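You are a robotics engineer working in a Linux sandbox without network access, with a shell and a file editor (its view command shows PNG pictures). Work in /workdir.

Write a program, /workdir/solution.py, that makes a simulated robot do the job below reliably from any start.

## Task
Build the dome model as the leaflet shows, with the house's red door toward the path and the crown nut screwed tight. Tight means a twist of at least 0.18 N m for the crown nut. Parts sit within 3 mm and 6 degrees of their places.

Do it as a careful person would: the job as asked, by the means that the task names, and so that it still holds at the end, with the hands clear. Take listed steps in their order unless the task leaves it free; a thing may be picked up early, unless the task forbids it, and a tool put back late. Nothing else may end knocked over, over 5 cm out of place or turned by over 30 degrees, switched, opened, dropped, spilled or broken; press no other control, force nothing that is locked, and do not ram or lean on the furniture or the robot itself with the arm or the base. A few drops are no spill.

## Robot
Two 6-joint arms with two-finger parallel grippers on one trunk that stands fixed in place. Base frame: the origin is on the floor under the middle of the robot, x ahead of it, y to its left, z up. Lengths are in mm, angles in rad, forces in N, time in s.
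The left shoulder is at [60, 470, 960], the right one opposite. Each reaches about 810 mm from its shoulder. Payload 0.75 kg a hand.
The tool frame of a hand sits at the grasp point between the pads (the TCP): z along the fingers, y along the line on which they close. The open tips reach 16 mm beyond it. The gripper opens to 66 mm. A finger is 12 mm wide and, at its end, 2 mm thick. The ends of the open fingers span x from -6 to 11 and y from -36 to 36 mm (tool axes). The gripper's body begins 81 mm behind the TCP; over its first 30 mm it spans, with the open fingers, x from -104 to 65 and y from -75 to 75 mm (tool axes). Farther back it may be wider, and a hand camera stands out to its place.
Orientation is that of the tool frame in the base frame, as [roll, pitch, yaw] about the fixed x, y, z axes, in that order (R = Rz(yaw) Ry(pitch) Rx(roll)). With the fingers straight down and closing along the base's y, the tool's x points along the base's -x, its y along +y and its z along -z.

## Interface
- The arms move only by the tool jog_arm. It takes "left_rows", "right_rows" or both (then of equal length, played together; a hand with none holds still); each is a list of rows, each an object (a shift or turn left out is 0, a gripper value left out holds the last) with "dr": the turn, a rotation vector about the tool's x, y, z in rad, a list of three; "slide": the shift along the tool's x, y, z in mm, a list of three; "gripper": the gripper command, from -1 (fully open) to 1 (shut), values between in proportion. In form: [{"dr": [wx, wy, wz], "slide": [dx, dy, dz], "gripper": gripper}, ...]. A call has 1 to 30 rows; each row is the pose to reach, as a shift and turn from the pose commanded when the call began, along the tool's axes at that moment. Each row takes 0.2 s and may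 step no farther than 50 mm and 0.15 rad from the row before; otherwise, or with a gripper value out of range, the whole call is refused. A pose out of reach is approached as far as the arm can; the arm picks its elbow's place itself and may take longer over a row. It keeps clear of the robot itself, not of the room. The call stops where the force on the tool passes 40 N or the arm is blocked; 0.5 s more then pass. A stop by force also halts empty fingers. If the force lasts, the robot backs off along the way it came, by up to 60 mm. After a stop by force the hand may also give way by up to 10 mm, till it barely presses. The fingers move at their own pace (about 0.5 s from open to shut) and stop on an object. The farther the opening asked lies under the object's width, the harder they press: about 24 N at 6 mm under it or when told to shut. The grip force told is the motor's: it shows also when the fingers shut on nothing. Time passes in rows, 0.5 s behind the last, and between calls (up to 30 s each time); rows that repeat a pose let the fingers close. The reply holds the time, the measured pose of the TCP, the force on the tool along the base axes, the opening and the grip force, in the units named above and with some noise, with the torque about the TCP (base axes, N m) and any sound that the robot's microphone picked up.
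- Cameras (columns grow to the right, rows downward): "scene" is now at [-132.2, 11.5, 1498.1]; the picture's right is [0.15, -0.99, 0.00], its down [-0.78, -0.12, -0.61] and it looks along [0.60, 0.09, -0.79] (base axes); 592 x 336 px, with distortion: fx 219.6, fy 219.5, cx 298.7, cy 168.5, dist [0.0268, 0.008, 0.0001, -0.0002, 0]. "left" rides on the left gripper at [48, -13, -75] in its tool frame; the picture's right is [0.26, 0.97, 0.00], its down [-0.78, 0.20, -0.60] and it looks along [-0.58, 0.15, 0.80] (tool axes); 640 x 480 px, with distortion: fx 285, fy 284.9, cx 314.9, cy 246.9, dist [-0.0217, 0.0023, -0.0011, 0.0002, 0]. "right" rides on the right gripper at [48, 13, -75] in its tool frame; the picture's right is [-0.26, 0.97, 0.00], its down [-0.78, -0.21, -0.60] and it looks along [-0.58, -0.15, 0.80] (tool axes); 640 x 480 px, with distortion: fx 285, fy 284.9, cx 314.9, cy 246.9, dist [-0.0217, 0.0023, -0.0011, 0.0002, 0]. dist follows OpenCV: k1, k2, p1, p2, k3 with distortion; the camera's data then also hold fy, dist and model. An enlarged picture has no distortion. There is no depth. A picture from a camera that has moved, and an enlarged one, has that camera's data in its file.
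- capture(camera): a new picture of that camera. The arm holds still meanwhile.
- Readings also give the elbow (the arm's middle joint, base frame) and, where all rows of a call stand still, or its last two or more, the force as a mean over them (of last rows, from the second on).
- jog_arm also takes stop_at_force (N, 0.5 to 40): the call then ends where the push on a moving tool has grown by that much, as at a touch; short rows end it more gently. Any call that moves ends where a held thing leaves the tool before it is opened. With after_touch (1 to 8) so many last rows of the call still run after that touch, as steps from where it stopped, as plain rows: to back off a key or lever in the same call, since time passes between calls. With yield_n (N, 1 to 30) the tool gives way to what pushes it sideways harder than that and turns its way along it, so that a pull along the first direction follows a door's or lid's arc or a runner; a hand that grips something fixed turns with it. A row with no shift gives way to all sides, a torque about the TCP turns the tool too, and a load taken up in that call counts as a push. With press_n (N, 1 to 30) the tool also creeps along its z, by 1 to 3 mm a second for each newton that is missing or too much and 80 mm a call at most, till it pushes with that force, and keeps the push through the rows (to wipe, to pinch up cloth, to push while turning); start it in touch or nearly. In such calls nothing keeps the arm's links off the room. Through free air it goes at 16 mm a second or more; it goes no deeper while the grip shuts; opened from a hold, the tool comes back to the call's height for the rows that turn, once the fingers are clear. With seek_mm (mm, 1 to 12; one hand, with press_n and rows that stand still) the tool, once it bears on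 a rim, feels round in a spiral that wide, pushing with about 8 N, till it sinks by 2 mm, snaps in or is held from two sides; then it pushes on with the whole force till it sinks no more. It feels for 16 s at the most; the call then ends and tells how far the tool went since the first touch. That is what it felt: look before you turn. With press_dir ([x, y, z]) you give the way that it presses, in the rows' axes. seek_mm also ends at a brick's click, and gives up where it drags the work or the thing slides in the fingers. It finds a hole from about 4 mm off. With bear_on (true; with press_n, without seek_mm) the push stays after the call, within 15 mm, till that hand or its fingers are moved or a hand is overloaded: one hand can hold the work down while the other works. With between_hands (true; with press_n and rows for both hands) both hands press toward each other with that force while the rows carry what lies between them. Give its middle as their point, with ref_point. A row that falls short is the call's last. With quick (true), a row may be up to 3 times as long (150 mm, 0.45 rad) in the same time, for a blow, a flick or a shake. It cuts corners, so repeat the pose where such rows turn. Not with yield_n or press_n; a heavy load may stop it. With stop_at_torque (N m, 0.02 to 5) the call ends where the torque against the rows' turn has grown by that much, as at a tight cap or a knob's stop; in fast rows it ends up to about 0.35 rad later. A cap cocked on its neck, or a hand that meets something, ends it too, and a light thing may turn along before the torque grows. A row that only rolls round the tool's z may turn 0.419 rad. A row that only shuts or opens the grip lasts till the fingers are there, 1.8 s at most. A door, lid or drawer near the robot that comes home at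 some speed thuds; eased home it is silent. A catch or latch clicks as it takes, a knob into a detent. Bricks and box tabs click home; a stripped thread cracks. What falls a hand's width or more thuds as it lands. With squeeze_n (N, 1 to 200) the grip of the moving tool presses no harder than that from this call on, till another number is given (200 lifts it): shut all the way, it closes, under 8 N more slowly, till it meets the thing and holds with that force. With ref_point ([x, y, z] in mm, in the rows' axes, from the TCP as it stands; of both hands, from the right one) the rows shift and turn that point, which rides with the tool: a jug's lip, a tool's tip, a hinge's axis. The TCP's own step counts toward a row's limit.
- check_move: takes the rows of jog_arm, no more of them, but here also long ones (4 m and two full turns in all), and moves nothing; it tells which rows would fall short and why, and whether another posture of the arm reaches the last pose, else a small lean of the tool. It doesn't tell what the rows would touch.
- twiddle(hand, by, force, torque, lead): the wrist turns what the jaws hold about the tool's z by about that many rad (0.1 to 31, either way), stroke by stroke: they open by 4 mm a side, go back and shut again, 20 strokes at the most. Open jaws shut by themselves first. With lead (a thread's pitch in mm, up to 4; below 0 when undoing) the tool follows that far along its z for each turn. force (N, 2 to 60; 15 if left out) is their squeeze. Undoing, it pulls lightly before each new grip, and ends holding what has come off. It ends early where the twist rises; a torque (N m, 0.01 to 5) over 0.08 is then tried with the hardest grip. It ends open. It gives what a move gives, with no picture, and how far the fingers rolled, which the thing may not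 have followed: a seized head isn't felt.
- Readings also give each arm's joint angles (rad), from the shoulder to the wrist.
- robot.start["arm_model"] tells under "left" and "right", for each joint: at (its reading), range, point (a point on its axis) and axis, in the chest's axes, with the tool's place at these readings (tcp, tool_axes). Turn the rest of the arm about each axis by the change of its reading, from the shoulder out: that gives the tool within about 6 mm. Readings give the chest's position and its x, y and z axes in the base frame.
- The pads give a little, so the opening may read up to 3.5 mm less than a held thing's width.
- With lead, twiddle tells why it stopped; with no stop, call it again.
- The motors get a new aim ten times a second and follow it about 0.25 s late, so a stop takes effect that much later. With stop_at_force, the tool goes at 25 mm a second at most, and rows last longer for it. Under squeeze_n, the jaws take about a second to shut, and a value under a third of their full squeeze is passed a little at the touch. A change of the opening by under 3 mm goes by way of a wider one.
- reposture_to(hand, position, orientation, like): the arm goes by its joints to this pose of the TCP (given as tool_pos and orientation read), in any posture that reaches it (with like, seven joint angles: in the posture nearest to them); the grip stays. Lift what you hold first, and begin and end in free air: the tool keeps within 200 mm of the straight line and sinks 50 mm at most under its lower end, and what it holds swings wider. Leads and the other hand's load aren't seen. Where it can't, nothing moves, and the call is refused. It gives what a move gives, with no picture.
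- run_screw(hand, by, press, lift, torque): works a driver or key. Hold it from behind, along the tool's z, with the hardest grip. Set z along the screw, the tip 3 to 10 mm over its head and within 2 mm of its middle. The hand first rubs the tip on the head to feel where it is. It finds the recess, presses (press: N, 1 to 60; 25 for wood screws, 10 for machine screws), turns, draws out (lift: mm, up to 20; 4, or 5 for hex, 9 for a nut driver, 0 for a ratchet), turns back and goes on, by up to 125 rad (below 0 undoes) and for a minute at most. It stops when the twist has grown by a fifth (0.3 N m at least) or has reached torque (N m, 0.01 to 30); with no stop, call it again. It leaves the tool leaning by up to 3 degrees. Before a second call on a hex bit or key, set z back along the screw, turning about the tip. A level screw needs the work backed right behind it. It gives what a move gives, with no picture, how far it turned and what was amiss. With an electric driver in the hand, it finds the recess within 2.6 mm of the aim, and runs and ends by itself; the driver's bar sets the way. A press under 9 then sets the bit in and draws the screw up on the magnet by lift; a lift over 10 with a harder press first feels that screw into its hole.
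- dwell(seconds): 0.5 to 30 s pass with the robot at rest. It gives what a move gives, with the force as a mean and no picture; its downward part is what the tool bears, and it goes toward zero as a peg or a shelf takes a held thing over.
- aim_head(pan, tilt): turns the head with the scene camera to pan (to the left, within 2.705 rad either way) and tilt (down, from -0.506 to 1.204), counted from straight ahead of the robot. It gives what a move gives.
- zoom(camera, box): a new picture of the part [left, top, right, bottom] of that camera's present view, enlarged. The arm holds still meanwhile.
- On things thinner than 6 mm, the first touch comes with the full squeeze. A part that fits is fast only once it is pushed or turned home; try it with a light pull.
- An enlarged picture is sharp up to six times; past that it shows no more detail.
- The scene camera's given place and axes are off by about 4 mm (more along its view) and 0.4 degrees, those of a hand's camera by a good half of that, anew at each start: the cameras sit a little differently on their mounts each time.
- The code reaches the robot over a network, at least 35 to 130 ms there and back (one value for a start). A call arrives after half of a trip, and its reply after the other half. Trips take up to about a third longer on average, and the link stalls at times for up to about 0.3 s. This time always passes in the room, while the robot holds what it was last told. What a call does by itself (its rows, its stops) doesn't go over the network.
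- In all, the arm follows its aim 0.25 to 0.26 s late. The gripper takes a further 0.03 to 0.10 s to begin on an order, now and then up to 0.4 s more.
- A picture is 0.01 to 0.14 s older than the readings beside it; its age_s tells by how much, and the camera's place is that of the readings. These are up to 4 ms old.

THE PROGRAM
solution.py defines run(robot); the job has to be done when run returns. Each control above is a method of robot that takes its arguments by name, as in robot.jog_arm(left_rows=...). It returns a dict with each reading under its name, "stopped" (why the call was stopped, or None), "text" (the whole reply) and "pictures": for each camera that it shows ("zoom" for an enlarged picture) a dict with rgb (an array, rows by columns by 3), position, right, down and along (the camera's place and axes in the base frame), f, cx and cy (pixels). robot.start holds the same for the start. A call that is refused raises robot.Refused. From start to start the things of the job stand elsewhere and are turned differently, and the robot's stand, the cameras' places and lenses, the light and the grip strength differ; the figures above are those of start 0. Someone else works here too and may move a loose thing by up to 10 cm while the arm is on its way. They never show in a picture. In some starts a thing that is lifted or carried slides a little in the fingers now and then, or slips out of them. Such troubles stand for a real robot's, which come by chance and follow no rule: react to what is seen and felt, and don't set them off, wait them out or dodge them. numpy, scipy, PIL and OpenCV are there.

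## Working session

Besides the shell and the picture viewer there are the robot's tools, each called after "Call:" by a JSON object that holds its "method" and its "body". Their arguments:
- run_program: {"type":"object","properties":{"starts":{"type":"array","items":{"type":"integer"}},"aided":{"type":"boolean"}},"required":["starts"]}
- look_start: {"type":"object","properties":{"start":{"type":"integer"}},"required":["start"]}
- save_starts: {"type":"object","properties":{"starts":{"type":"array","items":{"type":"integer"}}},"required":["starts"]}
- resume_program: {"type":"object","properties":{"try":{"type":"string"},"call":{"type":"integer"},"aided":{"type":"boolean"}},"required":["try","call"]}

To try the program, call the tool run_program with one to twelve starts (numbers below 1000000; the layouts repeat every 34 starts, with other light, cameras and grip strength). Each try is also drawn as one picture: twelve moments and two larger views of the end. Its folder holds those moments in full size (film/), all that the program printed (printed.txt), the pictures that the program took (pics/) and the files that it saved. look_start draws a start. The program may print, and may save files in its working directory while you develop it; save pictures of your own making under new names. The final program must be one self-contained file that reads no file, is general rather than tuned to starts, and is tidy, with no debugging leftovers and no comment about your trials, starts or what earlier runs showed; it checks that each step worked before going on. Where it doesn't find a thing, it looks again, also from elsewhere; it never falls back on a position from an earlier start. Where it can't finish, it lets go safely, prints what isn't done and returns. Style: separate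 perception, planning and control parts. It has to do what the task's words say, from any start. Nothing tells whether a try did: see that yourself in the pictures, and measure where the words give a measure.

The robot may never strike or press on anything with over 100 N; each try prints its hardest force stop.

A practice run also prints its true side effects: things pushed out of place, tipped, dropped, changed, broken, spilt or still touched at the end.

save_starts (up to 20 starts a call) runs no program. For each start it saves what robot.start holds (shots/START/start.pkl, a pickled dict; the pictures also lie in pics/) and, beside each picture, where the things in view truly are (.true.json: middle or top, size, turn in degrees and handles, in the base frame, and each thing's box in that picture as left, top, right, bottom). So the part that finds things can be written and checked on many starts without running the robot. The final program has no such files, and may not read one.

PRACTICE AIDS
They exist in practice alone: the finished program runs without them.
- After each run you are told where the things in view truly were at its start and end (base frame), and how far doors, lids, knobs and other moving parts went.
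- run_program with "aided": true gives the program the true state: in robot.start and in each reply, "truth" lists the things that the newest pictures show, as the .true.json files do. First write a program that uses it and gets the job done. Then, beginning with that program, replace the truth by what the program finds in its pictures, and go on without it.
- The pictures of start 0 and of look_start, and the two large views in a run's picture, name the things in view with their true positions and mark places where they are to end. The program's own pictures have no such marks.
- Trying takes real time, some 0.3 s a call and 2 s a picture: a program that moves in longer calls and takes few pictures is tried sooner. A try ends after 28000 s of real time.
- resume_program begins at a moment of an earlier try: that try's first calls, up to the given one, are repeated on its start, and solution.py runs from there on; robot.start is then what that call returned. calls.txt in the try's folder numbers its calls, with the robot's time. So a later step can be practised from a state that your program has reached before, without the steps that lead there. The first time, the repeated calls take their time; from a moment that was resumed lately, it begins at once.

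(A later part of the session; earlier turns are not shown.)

```bash
cd /workdir && cat src/h_space.py src/i_grasps.py src/i_views.py
```

```text
# =============================================================================
# Planning: free space and paths
# =============================================================================

class Solids:
    """Convex solids, each given by its corners."""

    def __init__(self, corner_sets):
        hulls = [np.unique(ConvexHull(corners).equations.round(5), axis=0) for corners in corner_sets]
        self.planes, self.firsts = np.concatenate(hulls), np.cumsum([0] + [len(h) for h in hulls[:-1]])
        self.corners = np.concatenate(corner_sets)
        self.middle, self.half = (self.corners.max(0) + self.corners.min(0)) / 2, np.ptp(self.corners, axis=0) / 2

    def gap(self, points, most):
        """Distance to the nearest of the points, up to most; below zero if one is inside."""
        near = np.abs(points - self.middle) < self.half + most
        points = points[near[:, 0] & near[:, 1] & near[:, 2]]
        if not len(points):
            return most
        heights = self.planes[:, :3] @ points.T + self.planes[:, 3:]
        return min(most, np.maximum.reduceat(heights, self.firsts).min())


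def box_corners(low, high):
    return np.array(list(itertools.product(*zip(low, high))), float)


FINGER_SOLIDS = Solids([FINGERS[1].points[:24], FINGERS[1].points[20:]])
BODY_SOLIDS = {side: Solids([box_corners(*box) for box in HAND_BOXES + (camera_box(side),)]) for side in SIDES}
FINGER_CLOUD = surface_points(FINGERS[1], 7.0)
BODY_CLOUD = {side: surface_points(boxes_mesh(HAND_BOXES + (camera_box(side),)), 14.0) for side in SIDES}
LINK_CLOUD = surface_points(LINK_MESH, 22.0)
BODY_MARGIN, LINK_RADIUS = 4.0, 50.0


def hand_gap(side, points, width, most):
    """Clearance of a hand to points in its tool's frame."""
    folded = points.copy()
    folded[:, 1] = np.abs(folded[:, 1]) - width / 2
    return min(FINGER_SOLIDS.gap(folded, most), BODY_SOLIDS[side].gap(points, most + BODY_MARGIN) - BODY_MARGIN)


def both_fingers(points, width):
    points = points + (0, width / 2, 0)
    return np.concatenate([points, points * (1, -1, 1)])


def hand_cloud(side, width):
    return np.concatenate([both_fingers(FINGER_CLOUD, width), BODY_CLOUD[side]])


def arm_cloud(side, q, width):
    clouds = [apply(T, LINK_CLOUD) for T in link_poses(side, q)]
    return np.concatenate(clouds + [apply(tool_pose(side, q), hand_cloud(side, width))])


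def segment_gaps(points, a, b):
    """Distances of points to a straight line between a and b."""
    share = np.clip((points - a) @ (b - a) / ((b - a) @ (b - a)), 0, 1)
    return np.linalg.norm(points - a - share[:, None] * (b - a), axis=1)


class Space:
    """All that one arm has to keep clear of. The other arm counts at each of the postures given for it."""

    MOST = 60.0

    def __init__(self, belief, side, postures=(), skip=()):
        self.side, other = side, belief.arms[OTHER[side]]
        self.table, self.base = belief.table.pose[2, 3], belief.base.pose[:3, 3]
        things = [thing for thing in belief.things if thing not in skip and thing.parent not in belief.arms.values()]
        clouds = [apply(thing.pose, thing.shape.cloud) for thing in things]
        for q in postures:
            clouds.append(arm_cloud(other.side, q, other.width))
            T = tool_pose(other.side, q)
            clouds += [apply(T @ thing.local, thing.shape.cloud) for thing in belief.held(other) if thing not in skip]
        points = np.concatenate(clouds)
        self.points = points[points[:, 2] > self.table + 1]
        self.sparse = thinned(self.points, 20.0)
        self.tree = cKDTree(self.points)

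    def floor(self, points):
        """Height of what is not modelled: the table, the robot's own deck and the things behind the model."""
        x, y = points[:, 0], points[:, 1]
        return np.maximum.reduce([
            np.full(len(x), self.table),
            np.minimum(850, 850 + 4 * (190 - x)),
            np.minimum(1010, 1010 + 4 * (100 - np.hypot(x - 60, np.abs(y) - 470))),
            np.minimum(self.table + 280, self.table + 4 * (x - self.base[0] - 215))])

    def height(self, points):
        return float((points[:, 2] - self.floor(points)).min())

    def hand_gap(self, T, width, most=MOST):
        local = (self.points - T[:3, 3]) @ T[:3, :3]
        return min(hand_gap(self.side, local, width, most),
                   self.height(apply(T, both_fingers(FINGER_SOLIDS.corners, width))),
                   self.height(apply(T, BODY_SOLIDS[self.side].corners)) - BODY_MARGIN)

    def load_gap(self, points, most=MOST):
        return min(most, self.height(points), self.tree.query(points, distance_upper_bound=most)[0].min() - 4)

    def arm_gap(self, q, width, load=None, most=MOST):
        """Clearance of a whole arm; load is a cloud of points in its tool's frame."""
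        _, points, T = arm_frames(self.side, q)
        elbow, wrist = points[2], points[3]
        links = min(segment_gaps(self.sparse, elbow, wrist).min(), self.height(np.array([elbow, wrist])))
        gap = min(links - LINK_RADIUS, self.hand_gap(T, width, most))
        if load is not None:
            load = apply(T, load)
            own = min(segment_gaps(load, elbow, wrist).min(), segment_gaps(load, points[1], elbow).min())
            gap = min(gap, own - LINK_RADIUS, self.load_gap(load, most))
        return gap


class PathFinder:
    """Finds a path in joint space. Near its ends it may come as close to things as the ends are."""

    SCALE = np.array([550.0, 550.0, 450.0, 170.0, 220.0, 130.0])

    def __init__(self, space, start, goal, width, load=None):
        self.space, self.ends, self.width, self.load = space, (start, goal), width, load
        self.end_gaps = [space.arm_gap(q, width, load) for q in self.ends]
        self.random, self.margin = np.random.default_rng(1), 0.0

    def distance(self, a, b):
        return np.linalg.norm((a - b) * self.SCALE, axis=-1)

    def slack(self, q):
        needed = min([self.margin] + [gap - 3 + 0.12 * self.distance(q, end)
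                                      for end, gap in zip(self.ends, self.end_gaps)])
        return self.space.arm_gap(q, self.width, self.load, max(needed, 0) + 30) - needed

    def free_share(self, a, b):
        """How much of the straight way from a to b is free."""
        length, gone, free = self.distance(a, b) + 1e-6, 0.0, 0.0
        while True:
            slack = self.slack(a + (b - a) * gone / length)
            if slack < 0:
                return free / length
            if gone >= length:
                return 1.0
            free, gone = gone, min(length, gone + 8 + 0.7 * slack)

    def is_free(self, path):
        return all(self.free_share(a, b) == 1 for a, b in zip(path, path[1:]))

    def raised(self, q, height):
        """The same posture with the upper arm swung up by about so much."""
        reach = norm(tool_pose(self.space.side, q)[:2, 3] - SHOULDER[self.space.side][:2])
        return np.clip(q - np.eye(6)[1] * height / max(reach, 250), JOINT_LOW, JOINT_HIGH)

    def over_the_top(self):
        start, goal = self.ends
        for up, down in sorted(itertools.product((0, 60, 130, 220), repeat=2), key=sum):
            path = [start, self.raised(start, up), self.raised(goal, down), goal]
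            if self.is_free(path):
                return path
        return None

    def by_trees(self, tries):
        """Grows a tree from each end till they meet."""
        trees = [([end], [-1]) for end in self.ends]
        low = np.maximum(np.minimum(*self.ends) - (0.5, 0.8, 0.6, 1, 0.8, 1), JOINT_LOW)
        high = np.minimum(np.maximum(*self.ends) + (0.5, 0.1, 0.6, 1, 0.8, 1), JOINT_HIGH)
        for turn in range(tries):
            aim = self.random.uniform(low, high)
            for nodes, parents in (trees[turn % 2], trees[1 - turn % 2]):
                nearest = int(np.argmin(self.distance(np.array(nodes), aim)))
                share = self.free_share(nodes[nearest], aim)
                if share == 0:
                    break
                aim = nodes[nearest] + (aim - nodes[nearest]) * share
                nodes.append(aim)
                parents.append(nearest)
            else:
                if share == 1:
                    return self.branch(*trees[0])[::-1] + self.branch(*trees[1])[1:]
        return None

    @staticmethod
    def branch(nodes, parents):
        chain = [len(nodes) - 1]
        while chain[-1]:
            chain.append(parents[chain[-1]])
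        return [nodes[i] for i in chain]

    def shortened(self, path):
        for _ in range(40 if len(path) > 2 else 0):
            i, j = np.sort(self.random.choice(len(path) - 1, 2, replace=False))
            a, b = (path[k] + (path[k + 1] - path[k]) * self.random.random() for k in (i, j))
            if self.free_share(a, b) == 1:
                path = path[:i + 1] + [a, b] + path[j + 1:]
        return path

    def find(self):
        for self.margin in (45.0, 28.0):
            path = self.over_the_top()
            if path:
                return path
        for self.margin in (35.0, 20.0):
            path = self.by_trees(250)
            if path:
                return self.shortened(path)
        return None
# =============================================================================
# Planning: grasps, and routes from a thing's pose to its place
# =============================================================================

OPEN = 66.0
X_AXIS, Y_AXIS = np.eye(3)[:2]
BACK, LIFT = 65.0, 42.0


def pinches(shape):
    """Where a shape can be pinched: (point, closing axis, width, how ill that suits setting it in)."""
    if shape is HOUSE:
        return [((0, 0, z), axis, width, cost + z / 100)
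                for z in (17, 24) for axis, width, cost in ((Y_AXIS, 34, 0), (X_AXIS, 46, 0.1))]
    if shape is ROOF:
        return [((0, 0, 16), X_AXIS, 50, 0), ((0, 0, 13), Y_AXIS, 40, 1.2)]
    if shape is TREE:
        return [((0, 0, 41), X_AXIS, 26, 0), ((0, 0, 16), X_AXIS, 8, 1.0)]
    if shape is MAST:
        return [((0, 0, z), heading(a), width, cost) for a in np.arange(0, 60, 15) * DEG
                for z, width, cost in ((55, 13.8, 0), (85, 13.8, 0.3), (129, 54, 1.2))]
    if shape is HOOP:
        return [((108.35, 0, z), X_AXIS, 7.3, (z - 9) / 10) for z in (9, 11)]
    if shape is NUT:
        return [((0, 0, z), X_AXIS, 25.8, (z - 12.5) / 6) for z in (12.5, 14.5)] + [((0, 0, 3), X_AXIS, 38, 5)]
    faces = [(rib_point(RIB_RADIUS, a), Y_AXIS, 6) for a in np.arange(12, 80, 8) * DEG]
    edges = [(rib_point(RIB_RADIUS, a), rot_y(-a)[0:3, 0], 14) for a in np.array([14, 44, 58, 72]) * DEG]
    return [(point, axis, width, -point[0] / 45 + point[2] / 200 + (width > 6) * 0.6)
            for point, axis, width in faces + edges]


def backed(T, distance):
    """Tool poses drawn back along their fingers."""
    return T @ pose((0, 0, -distance))


def lifted(T, height):
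    return pose((0, 0, height)) @ T


def doorstep(T):
    """Where a hand stops to look on its way to a grasp."""
    return lifted(backed(T, BACK), 25)


def opening(width):
    """How far the fingers open on their way to a thing."""
    return min(OPEN, width + 20)


def loosened(width):
    """How far they open to let go of it."""
    return min(OPEN, width + 10)


def symmetry_turns(shape):
    count = shape.symmetry or 24
    return np.array([pose(R=rot_z(k * 2 * np.pi / count)) for k in range(count)])


class Grasps:
    """All ways to hold a shape: tool poses in its frame. Those of one kind differ by its symmetry alone."""

    def __init__(self, shape):
        found = []
        for point, axis, width, cost in pinches(shape):
            first = unit(np.cross(axis, np.cross(axis, UP)))
            for sign, angle in itertools.product((1, -1)[:1 + shape.symmetry % 2], np.arange(-180, 180, 10) * DEG):
                z = rot(axis * angle) @ first
                tool = pose(point, np.c_[np.cross(sign * axis, z), sign * axis, z]) @ pose(-PAD)
                if self.fits(shape, tool, width):
                    found.append((tool, width, cost))
        turns = symmetry_turns(shape)
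        self.tools = np.array([turn @ tool for tool, _, _ in found for turn in turns])
        self.widths, self.costs = np.repeat([row[1:] for row in found], len(turns), axis=0).T
        self.copies = len(turns)

    @staticmethod
    def fits(shape, tool, width):
        """The hand touches the shape nowhere but at the pinch."""
        points = apply(inv(tool), shape.cloud)
        checks = [(0, width + 2, 0.6)] + [(back, loosened(width), 1.2) for back in (0, 12, 25, 45)]
        return all(hand_gap(side, points + (0, 0, back), gap, 3) > least
                   for back, gap, least in checks for side in SIDES[:1 + (back == 0)])


grasps_of = functools.lru_cache(None)(Grasps)


def posture_cost(side, stacks):
    """How ill the arm stands at the worst of several stacks of tool poses; infinite if out of reach."""
    q = solve_joints(side, np.asarray(stacks))
    room = joint_room(q).min(0)
    jump = np.abs(q - q[0]).max((0, -1))
    cost = np.maximum(1 - room / 0.3, 0) ** 2 + np.maximum(0.5 - q[0, ..., 4], 0) + 0.03 * np.abs(q[0, ..., 3:]).sum(-1)
    return np.where((room > 0.04) & (jump < 0.9), cost, np.inf)


def clearance_cost(space, checks):
    """Cost of the tightest of some (tool pose, opening, least clearance); infinite if one is too tight."""
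    spare = 8.0
    for T, width, least in checks:
        spare = min(spare, space.hand_gap(T, width, least + spare) - least)
        if spare < 0:
            return np.inf
    return 0.7 * (1 - spare / 8) ** 2


def pick_costs(space, tools, widths):
    costs = posture_cost(space.side, [tools, doorstep(tools), lifted(tools, LIFT)])
    for i in np.flatnonzero(np.isfinite(costs)):
        T, wide = tools[i], opening(widths[i])
        costs[i] += clearance_cost(space, [(T, wide, 1.5), (backed(T, 20), wide, 4), (backed(T, 40), wide, 5),
                                           (doorstep(T), wide, 14), (lifted(T, 20), widths[i], 3),
                                           (lifted(T, LIFT), widths[i], 5)])
    return costs


def place_costs(space, tools, widths):
    costs = posture_cost(space.side, [tools, backed(tools, BACK), lifted(tools, LIFT)])
    for i in np.flatnonzero(np.isfinite(costs)):
        T, wide = tools[i], loosened(widths[i])
        costs[i] += clearance_cost(space, [(T, wide, 1.5), (backed(T, 20), wide, 4), (backed(T, 40), wide, 5),
                                           (backed(T, BACK), wide, 8), (lifted(T, 20), widths[i], 3),
                                           (lifted(T, LIFT), widths[i], 6)])
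    return costs


class Hold:
    """A hand on a thing: the tool's pose in the thing's frame."""

    def __init__(self, side, tool, width):
        self.side, self.tool, self.width = side, tool, width


MEETING_TURNS = Rotation.random(700, random_state=0).as_matrix()


class Router:
    """Plans how a thing gets to its place: which hand picks it up, and how it is handed over on the way."""

    HANDOVER = 1.2

    def __init__(self, belief, thing, goal, other_cost=None):
        self.belief, self.thing, self.goal = belief, thing, goal
        self.grasps = grasps = grasps_of(thing.shape)
        self.spaces = {side: Space(belief, side, skip=[thing]) for side in SIDES}
        self.placing = {}
        for side in SIDES:
            costs = place_costs(self.spaces[side], goal @ grasps.tools, grasps.widths) + grasps.costs
            self.placing[side] = np.repeat(costs.reshape(-1, grasps.copies).min(1), grasps.copies)

    def hold(self, side, index):
        return Hold(side, self.grasps.tools[index], self.grasps.widths[index])

    def varied(self, costs, count, apart=0.3):
        """Indices of some cheap grasps that are unlike each other."""
        chosen, costs = [], costs.copy()
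        while len(chosen) < count and np.isfinite(costs.min()):
            chosen.append(int(np.argmin(costs)))
            change = self.grasps.tools - self.grasps.tools[chosen[-1]]
            costs[np.linalg.norm(change[:, :3] * (1, 1, 1, 0.015), axis=(1, 2)) < 1.5 * apart] = np.inf
        return chosen

    def best_goal(self, hold):
        """The cheapest of the equivalent goals for a hold, with its cost."""
        goals = self.goal @ symmetry_turns(self.thing.shape)
        costs = place_costs(self.spaces[hold.side], goals @ hold.tool, np.full(len(goals), hold.width))
        return costs.min(), goals[np.argmin(costs)]

    @staticmethod
    def sharing_cost(giver, taker):
        """Cost of two hands being on the thing together; infinite if they would touch."""
        spare = 12.0
        for taker_back, giver_back in ((0, 0), (15, 0), (0, 15), (35, 0), (0, 35), (BACK, 0), (0, BACK)):
            T = inv(backed(taker.tool, taker_back)) @ backed(giver.tool, giver_back)
            for width in (giver.width, loosened(giver.width)):
                points = apply(T, hand_cloud(giver.side, width))
                spare = min(spare, hand_gap(taker.side, points, opening(taker.width), spare + 5) - 5)
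                if spare < 0:
                    return np.inf
        return 0.6 * (1 - spare / 12) ** 2

    def meeting(self, giver, taker):
        """The cheapest pose of the thing in the air that both hands reach, with its cost."""
        middle = (giver.tool[:3, 3] + taker.tool[:3, 3]) / 2
        table, base = self.spaces["left"].table, self.spaces["left"].base
        poses = np.tile(np.eye(4), (4, len(MEETING_TURNS), 1, 1))
        poses[..., :3, :3] = MEETING_TURNS
        x = np.clip(base[0] - 150, 320, 380)
        places = np.array([(x, 0, table + 210), (x, 70, table + 230), (x, -70, table + 230), (x, 0, table + 290)])
        poses[..., :3, 3] = places[:, None] - MEETING_TURNS @ middle
        poses = poses.reshape(-1, 4, 4)
        costs = (poses[:, :3, :3] @ middle + poses[:, :3, 3] - table - 210)[:, 2] / 400
        for hold in (giver, taker):
            costs = costs + posture_cost(hold.side, [poses @ hold.tool, poses @ backed(hold.tool, BACK)])
        for i in np.argsort(costs)[:25]:
            if np.isfinite(costs[i]) and self.can_meet(poses[i], giver, taker):
                return 0.5 * costs[i], poses[i]
        return np.inf, None

    def can_meet(self, T, giver, taker):
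        if self.spaces["left"].load_gap(apply(T, self.thing.shape.cloud[::5]), 30) < 25:
            return False
        joints = {hold.side: solve_joints(hold.side, T @ hold.tool) for hold in (giver, taker)}
        for side, q in joints.items():
            elbow, wrist = arm_frames(side, q)[1][2:4]
            other = arm_cloud(OTHER[side], joints[OTHER[side]], OPEN)
            if self.spaces[side].arm_gap(q, OPEN, most=35) < 30 or segment_gaps(other, elbow, wrist).min() < 80:
                return False
        return True

    def one_handover(self, giver, limit=np.inf):
        """(cost, the taker's hold, the meeting pose) of the cheapest way with one handover."""
        side, best, tried = OTHER[giver.side], (limit, None, None), 0
        for i in self.varied(self.placing[side], 60, 0.2):
            cost = self.placing[side][i] + self.HANDOVER
            if cost >= best[0] or tried >= 12:
                break
            taker = self.hold(side, i)
            cost += self.sharing_cost(giver, taker)
            if cost < best[0]:
                more, T = self.meeting(giver, taker)
                tried += 1
                if cost + more < best[0]:
                    best = cost + more, taker, T
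        return best

    def two_handovers(self, giver, limit=np.inf):
        """Likewise, where the thing has to come back to the hand that has it."""
        best, tried = (limit, None, None), 0
        least = self.placing[giver.side].min() + 2 * self.HANDOVER
        weight = np.linalg.norm(self.grasps.tools[:, :3, 3] - self.thing.shape.centre, axis=1) / 300
        for i in self.varied(weight + self.grasps.costs / 10, 90, 0.5):
            if least >= best[0] or tried >= 8:
                break
            taker = self.hold(OTHER[giver.side], i)
            cost = self.HANDOVER + self.sharing_cost(giver, taker)
            if cost + least - self.HANDOVER < best[0]:
                more, T = self.meeting(giver, taker)
                if T is not None:
                    rest, last, _ = self.one_handover(taker, best[0] - cost - more)
                    tried += 1
                    if last is not None:
                        best = cost + more + rest, taker, T
        return best

    def handover(self, giver, limit=np.inf):
        one = self.one_handover(giver, limit)
        two = self.two_handovers(giver, one[0])
        return one if two[1] is None else two

    def pick(self):
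        """(cost, hold, handovers needed) of the cheapest way to start; the hold is None if there is none."""
        tools = self.thing.pose @ self.grasps.tools
        picking = {side: pick_costs(self.spaces[side], tools, self.grasps.widths) for side in SIDES}
        best = (np.inf, None, 0)
        for side in SIDES:
            costs = picking[side] + self.placing[side]
            if costs.min() < best[0]:
                best = costs.min(), self.hold(side, np.argmin(costs)), 0
        for count, onward, choices in ((1, self.one_handover, 8), (2, self.two_handovers, 2)):
            for side in SIDES:
                costs = picking[side] + self.grasps.costs / 10
                for i in self.varied(costs, choices, 0.4):
                    rest, taker, _ = onward(self.hold(side, i), best[0] - costs[i])
                    if taker is not None:
                        best = costs[i] + rest, self.hold(side, i), count
        return best
# =============================================================================
# Planning: where to look from
# =============================================================================

def rest_joints(side):
    """A posture beside the table, out of the scene camera's way."""
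    sign = 1 if side == "left" else -1
    return solve_joints(side, pose((300, sign * 560, 1090), rot_z(sign * 0.35) @ np.diag([-1.0, 1.0, -1.0])))


def unhidden(space, eyes, targets):
    """For each eye, the share of the targets that nothing hides."""
    rays = eyes[:, None] - targets
    steps = np.concatenate([np.arange(9, 60, 4), np.arange(60, 300, 9)])[:, None]
    points = targets[:, None] + unit(rays)[:, :, None] * np.minimum(steps, np.linalg.norm(rays, axis=2)[..., None, None])
    gaps = space.tree.query(points, distance_upper_bound=14)[0]
    return (gaps > np.clip(steps[:, 0] / 7, 2.6, 13)).all(2).mean(1)


def viewpoints(belief, space, sight, targets, preference, elevations=(20, 33, 46, 60)):
    """Postures from which a hand's camera sees some points, the best first.

    The arm keeps clear of space, the view of sight. preference gives the cost of each direction from the points toward the camera.
    """
    middle, side = targets.mean(0), space.side
    turns, rises, distances = np.array(list(itertools.product(np.arange(0, 360, 15) * DEG, np.array(elevations) * DEG,
                                                               (180, 240, 320)))).T
    outward = np.c_[np.cos(turns) * np.cos(rises), np.sin(turns) * np.cos(rises), np.sin(rises)]
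    eyes = middle + outward * distances[:, None]
    right = unit(np.cross(UP, outward))
    cameras = np.tile(np.eye(4), (len(eyes), 1, 1))
    cameras[:, :3] = np.stack([right, np.cross(-outward, right), -outward, eyes], -1)
    aims = np.array([pose(R=rot_z(roll) @ rot(X_AXIS * -0.25)) for roll in np.arange(0, 360, 45) * DEG])
    tools = cameras[:, None] @ aims @ inv(belief.cameras[side].local)
    costs = posture_cost(side, [tools])
    reached = np.isfinite(costs).any(1)
    shares = np.zeros(len(eyes))
    shares[reached] = unhidden(sight, eyes[reached], targets)
    costs += (distances / 350 + preference(outward) + np.where(shares > 0, 2.5 * (1 - shares), np.inf))[:, None]
    joints = solve_joints(side, tools)
    costs += 0.06 * np.abs(joints - belief.arms[side].joints).sum(-1)
    for i in np.argsort(costs, axis=None)[:min(np.isfinite(costs).sum(), 400)]:
        q = joints.reshape(-1, 6)[i]
        if space.arm_gap(q, OPEN, most=42) > 40:
            yield q
```

```bash
cd /workdir && cat src/j_motion.py src/k_skills.py dev/harness.py ex/e3.py dev/world.py dev/lib2.py
```

```text
# =============================================================================
# Control: moving a hand and taking pictures
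# =============================================================================

class Setback(Exception):
    """A step did not work out."""


class Link:
    """The robot's calls; each reply brings the belief up to date."""

    def __init__(self, robot, belief, reply):
        self.robot, self.belief, self.reply = robot, belief, reply

    def call(self, name, **arguments):
        try:
            reply = getattr(self.robot, name)(**arguments)
        except self.robot.Refused as refusal:
            raise Setback(f"{name} was refused: {refusal}") from refusal
        if "left_width" in reply:
            self.reply = reply
            self.belief.take_readings(reply)
        return reply


def between(A, B, share):
    """A pose on the straight way from A to B."""
    return A @ from_twist(to_twist(inv(A) @ B) * share)


def finger_command(width):
    return float(np.clip(1 - 2 * width / OPEN, -1, 1))


class Hand:
    """Moves one arm. Its joints sag under their load and trail their command by some play, so the
    command leads the wanted pose by both, and by a trim that is learnt from the readings."""

    GIVE = np.array([0, 3.3, 1.0, 10, 16, 0]) * 1e-3
    PLAY = np.array([2.5, 3.5, 7.0, 3.0, 3.5, 2.0]) * 1e-3
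    PLAY_PER_LOAD = np.array([0, 1.4, 0, 0, 0, 0]) * 1e-3

    def __init__(self, link, side):
        self.link, self.side, self.arm = link, side, link.belief.arms[side]
        self.aim, self.lost = tool_pose(side, self.arm.read), True
        self.trim, self.trend = np.zeros(6), np.zeros(6)

    @property
    def load(self):
        """The thing in the fingers, if any."""
        return next(iter(self.link.belief.held(self.arm)), None)

    def lead(self, read):
        load = arm_load(self.side, read)
        return (self.PLAY + self.PLAY_PER_LOAD * np.abs(load)) * self.trend - self.GIVE * load

    def regain_aim(self):
        """Sets the command afresh to where the tool is; it must be in free air."""
        self.trim, self.trend = np.zeros(6), np.zeros(6)
        aim = tool_pose(self.side, self.arm.read + self.lead(self.arm.read))
        self.link.call("reposture_to", hand=self.side, position=aim[:3, 3].tolist(),
                       orientation=Rotation.from_matrix(aim[:3, :3]).as_euler("xyz").tolist())
        self.aim, self.lost = aim, False

    def send(self, aims, gripper=None, **options):
        """Takes the command through some poses, in as few calls as it can; gives the last reply."""
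        steps = [self.aim]
        for aim in aims:
            start, change = steps[-1], to_twist(inv(steps[-1]) @ aim)
            count = int(max(norm(change[:3]) / 47, norm(change[3:]) / 0.125)) + 1
            steps += [between(start, aim, (k + 1) / count) for k in range(count)]
        steps = steps[1:]
        while True:
            twists = [to_twist(inv(self.aim) @ step) for step in steps[:30]]
            twists = list(itertools.takewhile(lambda twist: norm(twist[3:]) < 1.9, twists))
            rows = [{"slide": twist[:3].tolist(), "dr": twist[3:].tolist()} for twist in twists]
            if gripper is not None:
                rows[0]["gripper"] = gripper
            reply = self.link.call("jog_arm", **{self.side + "_rows": rows}, **options)
            self.aim, steps = steps[len(rows) - 1], steps[len(rows):]
            if reply["stopped"] or "out of reach" in reply:
                self.aim, self.lost = tool_pose(self.side, self.arm.read), True
                return reply
            if not steps:
                return reply

    def play(self, joints, learn=True, **options):
        """Moves the joints through a list of true angles, one row for each."""
        reads = [self.arm.reading_for(q) for q in joints]
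        aims, last = [], self.arm.read
        for read in reads:
            moving = np.abs(read - last) > 1.5e-3
            self.trend = np.where(moving, np.sign(read - last), self.trend)
            last = np.where(moving, read, last)
            aims.append(tool_pose(self.side, read + self.lead(read) + self.trim))
        reply = self.send(aims, **options)
        if reply["stopped"] or "out of reach" in reply:
            raise Setback(f"the {self.side} arm stopped: {reply['stopped'] or 'out of reach'}")
        if learn:
            self.trim = np.clip(self.trim + 0.9 * (reads[-1] - self.arm.read), -0.05, 0.05)

    def travel(self, path, **options):
        """Follows a path in joint space, easing in and out."""
        path = np.array(path)
        along = np.concatenate([[0], np.cumsum(np.linalg.norm(np.diff(path, axis=0) * PathFinder.SCALE, axis=1) + 1e-6)])
        stops = [0.0]
        while stops[-1] < along[-1]:
            stops.append(stops[-1] + min(48, 12 + 0.55 * min(stops[-1], along[-1] - stops[-1] - 12)))
        joints = np.array([np.interp(stops[1:], along, column) for column in path.T]).T
        self.play(joints, **options)

    def line(self, start, T, stride):
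        """Joint angles along the straight way between two true poses."""
        change = to_twist(inv(start) @ T)
        count = int(max(norm(change[:3]) / stride, norm(change[3:]) / 0.06)) + 1
        joints = solve_joints(self.side, np.array([between(start, T, (k + 1) / count) for k in range(count)]))
        if joint_room(joints).min() < -0.12:
            raise Setback(f"the {self.side} arm does not reach there")
        return joints

    def glide(self, T, stride=12.0, **options):
        """Moves the tool in a straight line to a true pose."""
        self.play(self.line(self.arm.pose, T, stride), **options)

    def run_up(self, start, T):
        """Goes back to a start and comes from there, so that all joints end on the same side of their play."""
        first, last = solve_joints(self.side, np.array([start, T]))
        short = np.abs(last - first) < 0.006
        first = np.where(short, last - 0.006 * np.where(self.trend < 0, -1, 1), first)
        self.play([first, first, *np.linspace(first, last, 4)[1:]])

    def nudge(self, shift, stride=12.0, **options):
        """Shifts the command along the base axes without turning it."""
        count = int(norm(shift) / stride) + 1
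        return self.send([shifted(self.aim, np.multiply(shift, (k + 1) / count)) for k in range(count)], **options)

    def set_fingers(self, width):
        self.send([self.aim], gripper=finger_command(width))
        return self.arm.width


class Eyes:
    """Takes enlarged pictures and fits the belief to them."""

    def __init__(self, link, lenses):
        self.link, self.belief, self.lenses = link, link.belief, lenses

    def take(self, name, point=None, radius=None):
        """A picture of a ball round a point, as far as the camera sees it; the whole view if none is given."""
        lens = self.lenses[name]
        half, middle = lens.size / 2, lens.size / 2
        if point is not None:
            seen = apply(inv(self.belief.cameras[name].pose), point)
            if seen[2] > NEAR:
                half = half * np.clip(lens.f * radius * norm(seen) / seen[2] ** 2 / half[1], 1 / 6, 1)
                middle = np.clip(lens.project(seen), half, lens.size - half)
        box = np.concatenate([middle - half, middle + half]).round().astype(int).tolist()
        return Picture(self.link.call("zoom", camera=name, box=box)["pictures"]["zoom"])

    def look(self, name, things, point=None, radius=None):
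        return Fit(self.belief, name, self.take(name, point, radius)).run(things)
# =============================================================================
# Control: picking up, handing over and setting in
# =============================================================================

def note(*words):
    pass


class Place:
    """Where a part goes: its pose in another thing, and how far above this it meets the rim."""

    def __init__(self, name, shape, parent, local, entry):
        self.name, self.shape, self.parent, self.local, self.entry = name, shape, parent, local, entry

    @property
    def pose(self):
        return self.parent.pose @ self.local

    def offset(self, thing):
        """The pose of a thing against this place, but for the thing's symmetry."""
        T = inv(self.pose) @ thing.pose
        period = 2 * np.pi / (thing.shape.symmetry or 3600)
        return T @ pose(R=rot_z(wrap(yaw_of(T), period) - yaw_of(T)))

    def misfit(self, thing):
        """How far a thing's middle is from its place, and by how many degrees it is turned."""
        T, centre = self.offset(thing), thing.shape.centre
        return norm(apply(T, centre) - centre), norm(rotvec(T)) / DEG


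class Skills:
    """What the two hands can do."""

    def __init__(self, link, eyes):
        self.link, self.eyes, self.belief = link, eyes, link.belief
        self.hands = {side: Hand(link, side) for side in SIDES}

    # -- getting about ---------------------------------------------------------

    def path(self, hand, goal, width):
        load = hand.load
        cloud = None if load is None else apply(load.local, thinned(load.shape.cloud, 9.0))
        space = Space(self.belief, hand.side, [self.belief.arms[OTHER[hand.side]].joints])
        return PathFinder(space, hand.arm.joints, goal, width, cloud).find()

    def move(self, hand, goal, width=None):
        """Takes an arm through free air to some joint angles; its fingers may open or close on the way."""
        if hand.lost:
            hand.regain_aim()
        path = self.path(hand, goal, max(width or 0, hand.arm.width))
        if path is None and self.hands[OTHER[hand.side]].load is None and self.rest(OTHER[hand.side]):
            path = self.path(hand, goal, max(width or 0, hand.arm.width))
        if path is None:
            raise Setback(f"no way for the {hand.side} arm")
        hand.travel(path, **({} if width is None else {"gripper": finger_command(width)}))
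        self.check_hold(hand)

    def rest(self, side):
        """Takes an arm to its rest posture; tells whether it had to move."""
        hand, goal = self.hands[side], rest_joints(side)
        if np.abs(hand.arm.joints - goal).max() < 0.1:
            return False
        if hand.lost:
            hand.regain_aim()
        path = self.path(hand, goal, hand.arm.width)
        if path is None:
            raise Setback(f"no way to rest the {side} arm")
        hand.travel(path)
        return True

    def make_room(self, side, tools):
        """Rests the other arm if it is near any of these tool poses."""
        other = self.belief.arms[OTHER[side]]
        mine = np.concatenate([arm_cloud(side, solve_joints(side, T), OPEN) for T in tools])
        if cKDTree(mine).query(arm_cloud(other.side, other.joints, OPEN))[0].min() < 70:
            self.rest(other.side)

    def home_in(self, hand, goal, start, miss, tries=5):
        """Brings the tool to a pose; while miss(error of the pose) is over one, it takes a new run-up."""
        hand.glide(goal)
        for _ in range(tries):
            note("   home_in", to_twist(inv(hand.arm.pose) @ goal) * (1, 1, 1, 57, 57, 57), miss(inv(hand.arm.pose) @ goal))
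            if miss(inv(hand.arm.pose) @ goal) <= 1:
                break
            hand.run_up(start, goal)
        return miss(inv(hand.arm.pose) @ goal)

    # -- holding ---------------------------------------------------------------

    def check_hold(self, hand):
        thing = hand.load
        if thing is not None and hand.arm.width < 2:
            self.belief.attach(thing, self.belief.table)
            thing.lost = True
            raise Setback(f"the {thing.shape.name} slipped out of the fingers")

    def slacken(self, thing, shift, turn):
        """Allows for a thing having moved in the fingers, most easily round the line between them."""
        sigmas = spread((shift, 0.5 * shift, shift), (0.5 * turn, turn, 0.5 * turn))
        self.belief.loosen(thing, sigmas, inv(thing.local) @ pose(PAD))

    def see_load(self, hand, shift=1.0, turn=2.0, more=()):
        """Measures how a thing lies in the fingers."""
        thing = hand.load
        for scale in (1, 4):
            self.slacken(thing, shift * scale, turn * scale)
            if self.eyes.look(hand.side, [thing, *more]).saw(thing):
                return True
        return False

    def close_on(self, hand, thing, hold):
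        """From the doorstep of a grasp: looks, closes in and shuts the fingers."""
        def goal():
            return thing.pose @ hold.tool

        def miss(error):
            x, y, z = apply(error, PAD) - PAD
            return max(abs(y) / 1.5, abs(x) / 2.5, abs(z) / 2.0)

        hand.glide(backed(goal(), 40), 20)
        hand.glide(backed(goal(), 22))
        self.belief.loosen(thing, spread(0.7, 0.7))
        if not self.eyes.look(hand.side, [thing], apply(goal(), PAD), 75).saw(thing):
            hand.glide(doorstep(goal()), 20)
            raise Setback(f"lost sight of the {thing.shape.name}")
        self.home_in(hand, goal(), backed(goal(), 16), miss, 3)
        width = hand.set_fingers(0)
        note("   grip", width, hold.width, self.link.reply[hand.side + "_grip_force"])
        return width

    def pick_up(self, thing, hold):
        hand, belief = self.hands[hold.side], self.belief
        T = thing.pose @ hold.tool
        self.make_room(hand.side, [T, doorstep(T), lifted(T, 80)])
        self.move(hand, solve_joints(hand.side, doorstep(T)), opening(hold.width))
        belief.loosen(thing, spread((2, 2, 0.2), (0.2, 0.2, 2)))
        if not self.eyes.look(hand.side, belief.things).saw(thing, 14):
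            raise Setback(f"the {thing.shape.name} is not where it was")
        self.close_on(hand, thing, hold)
        belief.attach(thing, hand.arm)
        self.check_hold(hand)
        before = thing.local
        hand.glide(lifted(hand.arm.pose, LIFT), 7)
        self.check_hold(hand)
        self.see_load(hand, 1.5, 3)
        note("   in hand", to_twist(inv(before) @ thing.local) * (1, 1, 1, 57, 57, 57))

    def let_go(self, hand, width):
        """Opens the fingers and draws them back."""
        hand.set_fingers(loosened(width))
        hand.glide(backed(hand.arm.pose, BACK), learn=False)

    def hand_over(self, giver, hold, meeting):
        thing, taker, belief = giver.load, self.hands[hold.side], self.belief
        self.make_room(giver.side, [meeting @ inv(thing.local)])
        self.move(giver, solve_joints(giver.side, meeting @ inv(thing.local)))
        self.see_load(giver, 0.5, 1)
        self.move(taker, solve_joints(taker.side, backed(thing.pose @ hold.tool, BACK)), opening(hold.width))
        if not self.eyes.look(taker.side, belief.things).saw(thing, 14):
            raise Setback(f"the {taker.side} hand does not see the {thing.shape.name}")
        self.close_on(taker, thing, hold)
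        belief.attach(thing, taker.arm)
        before = thing.local
        self.let_go(giver, giver.arm.width)
        self.check_hold(taker)
        self.see_load(taker, 1.5, 3)
        note("   in hand", to_twist(inv(before) @ thing.local) * (1, 1, 1, 57, 57, 57))

    # -- setting in ------------------------------------------------------------

    def post_watcher(self, hand, place, goal):
        """Puts the free hand where its camera sees the mouth of a place from another side than the working one."""
        belief, side, thing = self.belief, OTHER[hand.side], hand.load
        T = goal @ inv(thing.local)
        postures = solve_joints(hand.side, np.array([T, lifted(T, place.entry + 30), backed(T, BACK)]))
        targets = apply(goal, [(0, 0, place.entry + 3), (0, 0, place.entry + 14)])
        own = unit((T @ belief.cameras[hand.side].local)[:3, 3] - targets[0])
        space = Space(belief, side, postures)
        sight = Space(belief, side, postures[:1], skip=[thing, place.parent])
        for q in itertools.islice(viewpoints(belief, space, sight, targets, lambda u: 1.5 * (u @ own) ** 2), 4):
            path = self.path(self.hands[side], q, OPEN)
            if path is not None:
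                self.move(self.hands[side], q, OPEN)
                return side
        self.rest(side)
        return "scene"

    def measure(self, hand, watcher, place):
        """Measures the held thing against its place with two cameras; tells whether one saw both."""
        thing, seen = hand.load, False
        things = list(dict.fromkeys([thing, place.parent, self.belief.base]))
        for name, radius in ((hand.side, None), (watcher, max(0.8 * thing.shape.radius, 42))):
            middle = None if radius is None else (apply(place.pose, UP * place.entry) + thing.middle) / 2
            fit = self.eyes.look(name, things, middle, radius)
            seen |= fit.saw(thing) and any(fit.saw(other) for other in things[1:])
        return seen

    def jolted(self):
        """Allows for the loose base having been pushed."""
        self.belief.loosen(self.belief.base, spread((1, 1, 0), (0, 0, 0.5)))

    def set_in(self, hand, place, goal):
        thing, belief = hand.load, self.belief
        local = inv(place.parent.pose) @ goal

        def tool(height):
            return lifted(place.parent.pose @ local, height) @ inv(thing.local)

        def foot():
            return (inv(place.parent.pose @ local) @ thing.pose)[:3, 3]

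        def miss(error):
            x, y, z = foot()
            return max(np.hypot(x, y) / 0.9, norm(rotvec(error)) / (1.3 * DEG), abs(z - low) / 2.5)

        self.make_room(hand.side, [tool(0), tool(90)])
        self.move(hand, solve_joints(hand.side, tool(place.entry + 32)))
        self.see_load(hand, 0.5, 1, [belief.base])
        watcher = self.post_watcher(hand, place, goal)
        self.eyes.look(watcher, belief.things)
        hand.glide(tool(place.entry + 18))
        self.slacken(thing, 0.3, 0.5)
        self.measure(hand, watcher, place)
        low = place.entry + 3.0
        self.home_in(hand, tool(low), tool(low + 15), miss, 6)
        note("   foot", foot(), "doubt", belief.doubt(thing, place.parent))
        hand.nudge((0, 0, -min(foot()[2] + 1, 9)), 3)
        note("   foot", foot(), self.link.reply[hand.side + "_contact_force"])
        hand.nudge((0, 0, -foot()[2] - 2), 3)
        note("   foot", foot(), self.link.reply[hand.side + "_contact_force"])
        for k in range(4):
            self.slacken(thing, 0.7, 2)
            self.jolted()
            self.measure(hand, watcher, place)
            x, y, z = foot()
            note("   seen foot", foot(), place.misfit(thing), self.link.reply[hand.side + "_contact_force"])
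            if z < 1.5:
                break
            side = place.pose[:3, :3] @ (-x, -y, 0) if np.allclose(local, place.local) else goal[:3, :3] @ (-x, -y, 0)
            hand.nudge(side + 1.5 * unit(side) * (np.hypot(x, y) > 0.4) - UP * min(z, 3), 2)
        belief.attach(thing, place.parent)
        self.let_go(hand, hand.arm.width)
        belief.loosen(thing, spread(1.0, 1.5), pose(thing.shape.centre))
        self.jolted()
        for name in (hand.side, watcher):
            self.eyes.look(name, [thing, place.parent, belief.base][:2 + (place.parent is not belief.base)], thing.middle, thing.shape.radius + 35)
        note("   placed", to_twist(place.offset(thing)) * (1, 1, 1, 57, 57, 57), place.misfit(thing))
# ---- dev harness (not part of the final program)
import pickle as _pickle, glob as _glob, json as _json, os as _os, time as _time
np.set_printoptions(precision=2, suppress=True, linewidth=220)
NAMES={'plywood rib':RIB,'model tree':TREE,'dome mast':MAST,'model house':HOUSE,'house roof':ROOF,'pink hoop':HOOP,'crown nut':NUT}
class Logged:
    def __init__(s,robot,first=0): s.r=robot; s.start=robot.start; s.Refused=robot.Refused; s.n=first; s.log=[]; s.f=open('calls.pkl','wb')
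    def __getattr__(s,name):
        def f(**a):
            t=_time.time(); r=getattr(s.r,name)(**a); s.n+=1
            _pickle.dump((s.n,name,a,{k:v for k,v in r.items() if k!='pictures'},_time.time()-t),s.f); s.f.flush()
            return r
        return f
def _globals_by_id():
    d={}
    for k,v in list(globals().items()):
        if isinstance(v,Shape): d[id(v)]=('g',k); d[id(v.mesh)]=('m',k)
        elif isinstance(v,type) and v.__module__==Shape.__module__: d[id(v)]=('g',k)
    return d
def checkpoint(robot,state,tag):
    ids=_globals_by_id()
    class P(_pickle.Pickler):
        def persistent_id(s,o): return ('r',) if o is robot else ids.get(id(o))
    with open(f'ck_{robot.n}.pkl','wb') as f: P(f).dump(state)
    print(f'== checkpoint {robot.n} {tag}',flush=True)
def load_checkpoint(robot,path):
    class U(_pickle.Unpickler):
        def persistent_load(s,p): return robot if p[0]=='r' else globals()[p[1]] if p[0]=='g' else globals()[p[1]].mesh
    robot.n=int(path.split('ck_')[-1][:-4]); return U(open(path,'rb')).load()
def truth_world(start):
    for s in range(20):
        st=_pickle.load(open(f'/workdir/shots/{s}/start.pkl','rb'))
        if np.allclose(st['left_tool_pos']+st['right_tool_pos'],list(start['left_tool_pos'])+list(start['right_tool_pos']),atol=1.5): break
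    tr=_json.load(open(f'/workdir/shots/{s}/pics/000_scene.true.json')); tr=tr if isinstance(tr,list) else tr.get('things',tr)
    B=Belief(start,Picture(start['pictures']['scene'])); B.put(B.table,None,pose((0,0,740)),spread((0,0,.5),0))
    bx,by=[t for t in tr if 'turf' in t['name']][0]['centre'][:2]; flat=spread((2,2,.1),(.1,.1,1.5))
    B.base=B.add(B.table,pose((bx,by,0)),flat,BASE)
    rack=B.add(B.table,pose((bx+25,by+307.5,0)),flat,RACK)
    for k in range(6): B.add(rack,pose((0,(k-2.5)*37,9),rot_z(np.pi)),spread((1,1,.3),1),RIB)
    for t in tr:
        sh=NAMES.get(t['name'])
        if sh and sh is not RIB: B.add(B.table,pose((*t['centre'][:2],t['foot_top_z'][0]-740),rot_z((t['yaw']+30*(sh is MAST))*DEG)),flat,sh)
    return B
def overlay(pic,cam,items,gamma=0.8):
    dr=Drawing(pic,cam,items); im=(255*(pic.rgb[:,:,::-1]/255.)**gamma).astype(np.uint8).copy()
    for m,T in items:
        e=Edges(dr,m,inv(cam)@T,spacing=5,most=5000)
        for p in e.pixel: cv2.circle(im,tuple(np.round(p*16).astype(int)),9,(255,255,0),-1,cv2.LINE_AA,4)
    return im
def tw(T): return to_twist(T)*np.r_[1,1,1,[1/DEG]*3]
_look=Eyes.look
def _dev_look(s,name,things,point=None,radius=None):
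    before={t:t.pose for t in things if isinstance(t,Thing)}; c0=s.belief.cameras[name].pose
    f=_look(s,name,things,point,radius); n=s.link.robot.n
    print(f'   [{n}] look {name}:',' '.join(f'{getattr(getattr(t,"shape",0),"name","finger")}:{q:.2f}/{f.counts[t]}' for t,q in f.quality.items()),'cam',tw(inv(c0)@s.belief.cameras[name].pose),flush=True)
    _pickle.dump((n,name,f.camera_pose,[(t.shape.name,t.pose,f.quality.get(t)) for t in s.belief.things],{k:(a.joints,a.width) for k,a in s.belief.arms.items()}),open('looks.pkl','ab'))
    cv2.imwrite(f'ov_{n:04d}.jpg',overlay(f.picture,f.camera_pose,s.belief.items(name)),[1,88])
    return f
Eyes.look=_dev_look

def note(*w): print(*w,flush=True)
def places(B,done):
    b=B.base
    yield Place('house',HOUSE,b,pose((*FRAME_AT,TURF),rot_z(-np.pi/2)),5.5)
    yield Place('roof',ROOF,done['house'],pose((0,0,25.5)),6.5)
    for k,a in enumerate(TREE_AT[::-1]): yield Place(f'tree{k}',TREE,b,pose((*a,TURF)),12.5)
    yield Place('mast',MAST,b,pose((0,0,TURF)),24)
    for a in (330,30,270,90,210,150): yield Place(f'rib{a}',RIB,b,pose(118*heading(a*DEG)+TURF*UP,rot_z(a*DEG)),14)
    yield Place('hoop',HOOP,b,pose((0,0,102)),12)
def do_part(S,place,done):
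    B=S.belief; print('=====',place.name,flush=True)
    c=[t for t in B.things if t.shape is place.shape and t not in done.values()]; th=min(c,key=lambda t:t.pose[1,3])
    R=Router(B,th,place.pose); cost,hold,n=R.pick(); print('route',cost,n,hold.side,apply(hold.tool,PAD),hold.width)
    S.pick_up(th,hold); hand=S.hands[hold.side]
    while True:
        R=Router(B,th,place.pose); now=Hold(hand.side,inv(th.local),hold.width); c,goal=R.best_goal(now)
        if n<=0 and np.isfinite(c): break
        c,hold,T=(R.two_handovers if n==2 else R.one_handover)(now); n-=1; print('handover',c,apply(hold.tool,PAD),hold.width)
        S.hand_over(hand,hold,T); hand=S.hands[hold.side]
    S.set_in(hand,place,goal); done[place.name]=th
def begin(robot):
    start=robot.start; B=truth_world(start); L=Link(robot,B,start); E=Eyes(L,{k:Picture(v) for k,v in start['pictures'].items()}); S=Skills(L,E)
    for s in SIDES: Fit(B,s,E.lenses[s]).run([Finger(B.arms[s],k) for k in(1,-1)])
    for s in SIDES: S.rest(s)
    E.look('scene',B.things,B.base.pose[:3,3],400)
    return S,{}
CK=None; UPTO='mast'
def run(robot):
    robot=Logged(robot)
    if CK: S,done=load_checkpoint(robot,CK); S.belief.take_readings(robot.start)
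    else: S,done=begin(robot)
    for place in places(S.belief,done):
        if place.name in done: continue
        do_part(S,place,done); checkpoint(robot,(S,done),place.name)
        if place.name==UPTO: break
from lib2 import *
NAMES={'plywood rib':RIB,'model tree':TREE,'dome mast':MAST,'model house':HOUSE,'house roof':ROOF,'pink hoop':HOOP,'crown nut':NUT}
def truth_of(s):
    d=json.load(open(f'/workdir/shots/{s}/pics/000_scene.true.json')); d=d if isinstance(d,list) else d.get('things',d)
    return d
def world(s,truth=None):
    st=pickle.load(open(f'/workdir/shots/{s}/start.pkl','rb')); B=Belief(st,Picture(st['pictures']['scene']))
    B.put(B.table,None,pose((0,0,740)),spread((0,0,.5),0)); tr=truth or truth_of(s)
    b=[t for t in tr if 'turf' in t['name']][0]; bx,by=b['centre'][:2]
    B.base=B.add(B.table,pose((bx,by,0)),spread(1,1),BASE)
    rack=B.add(B.table,pose((bx+25,by+307.5,0)),spread(1,1),RACK)
    for k in range(6): B.add(rack,pose((0,(k-2.5)*37,9),rot_z(np.pi)),spread(1,1),RIB)
    for t in tr:
        sh=NAMES.get(t['name'])
        if sh and sh is not RIB: B.add(B.table,pose((*t['centre'][:2],t['foot_top_z'][0]-740),rot_z((t['yaw']+30*(sh is MAST))*DEG)),spread(1,1),sh)
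    return B
def goals():
    g=[(HOUSE,pose((*FRAME_AT,18),rot_z(-np.pi/2))),(ROOF,pose((*FRAME_AT,43.5),rot_z(-np.pi/2)))]
    g+=[(TREE,pose((*a,18))) for a in TREE_AT[::-1]]+[(MAST,pose((0,0,18)))]
    g+=[(RIB,pose(118*heading(a*DEG)+18*UP,rot_z(a*DEG))) for a in (330,30,270,90,210,150)]
    return g+[(HOOP,pose((0,0,102))),(NUT,pose((0,0,163)))]
def describe(h,goal):
    T=goal@h.tool; z=T[:3,2]; p=apply(h.tool,PAD)
    return f'{h.side[0]} at{np.round(p)} w{h.width:.0f} lean{np.degrees(np.arccos(-z[2])):.0f} az{np.degrees(np.arctan2(z[1],z[0])):.0f} cam{"under" if T[2,0]<0 else "over"}'
if __name__=='__main__':
  for s in map(int,sys.argv[1:]):
    B=world(s); print('start',s,B.base.pose[:2,3]); done=[]
    for sh,g in goals():
        c=[t for t in B.things if t.shape is sh and t not in done]
        if not c: print('missing',sh.name); continue
        th=c[0]; goal=B.base.pose@g; t0=time.time()
        R=Router(B,th,goal); cost,h,n=R.pick(); txt=''
        if h is not None:
            txt='pick '+describe(h,th.pose)
            for k in range(n):
                c2,h,T=(R.two_handovers if n-k==2 else R.one_handover)(h)
            c3,gg=R.best_goal(h); txt+=f' | place({c3:.2f}) '+describe(h,gg)
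        print(f'  {sh.name:6s}{np.degrees(yaw_of(g)):5.0f} cost {cost:.2f} n={n} {time.time()-t0:.1f}s',txt,flush=True)
        B.put(th,B.base,g,spread(1,1)); done.append(th)
import sys, json, glob, pickle, os, time
for f in sorted(glob.glob('/workdir/src/*.py')): exec(compile(open(f).read(),f,'exec'))
np.set_printoptions(precision=3, suppress=True, linewidth=190)
def load_data(path):
    d=json.load(open(path[:-4]+'.json')); d['rgb']=cv2.imread(path)[:,:,::-1]; return d
def overlay(pic,cam,items,scale=1,gamma=1,robot=True):
    dr=Drawing(pic,cam,items); im=cv2.resize((255*(pic.rgb[:,:,::-1]/255.)**gamma).astype(np.uint8),None,fx=scale,fy=scale,interpolation=cv2.INTER_CUBIC)
    for m,T in items:
        e=Edges(dr,m,inv(cam)@T,spacing=4,most=5000)
        for p in e.pixel: cv2.circle(im,tuple(np.round(((p+0.5)*scale-0.5)*16).astype(int)),9,(255,255,0),-1,cv2.LINE_AA,4)
    if robot:
        mk=(dr.material[dr.face]>=MATERIALS.index('robot')).astype(np.uint8); mk=cv2.resize(mk,None,fx=scale,fy=scale,interpolation=cv2.INTER_NEAREST)
        im[cv2.morphologyEx(mk,cv2.MORPH_GRADIENT,np.ones((2,2)))>0]=(0,0,255)
    return im
def tile(ims,cols):
    h=max(i.shape[0] for i in ims); w=max(i.shape[1] for i in ims); rows=(len(ims)+cols-1)//cols
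    M=np.zeros((rows*h,cols*w,3),np.uint8)
    for k,i in enumerate(ims): M[k//cols*h:k//cols*h+i.shape[0],k%cols*w:k%cols*w+i.shape[1]]=i
    return M
def calls_of(run):
    out=[]
    with open(f'/workdir/runs/{run}/calls.pkl','rb') as f:
        try:
            while 1: out.append(pickle.load(f))
        except EOFError: pass
    return out
def pics_of(run):
    """call number -> picture path"""
    cs=[c for c in calls_of(run) if c[1] in('zoom','capture')]
    fs=[f for f in sorted(glob.glob(f'/workdir/runs/{run}/pics/*.png'),key=lambda f:int(os.path.basename(f).split('_')[0])) if not os.path.basename(f).startswith('000_')]
    return {c[0]:f for c,f in zip(cs,fs[-len(cs):])}
class _Dummy: pass
def load_ck(path):
    g=globals()
    class U(pickle.Unpickler):
        def persistent_load(s,p): return None if p[0]=='r' else g.get(p[1],_Dummy) if p[0]=='g' else g[p[1]].mesh
    return U(open(path,'rb')).load()
```

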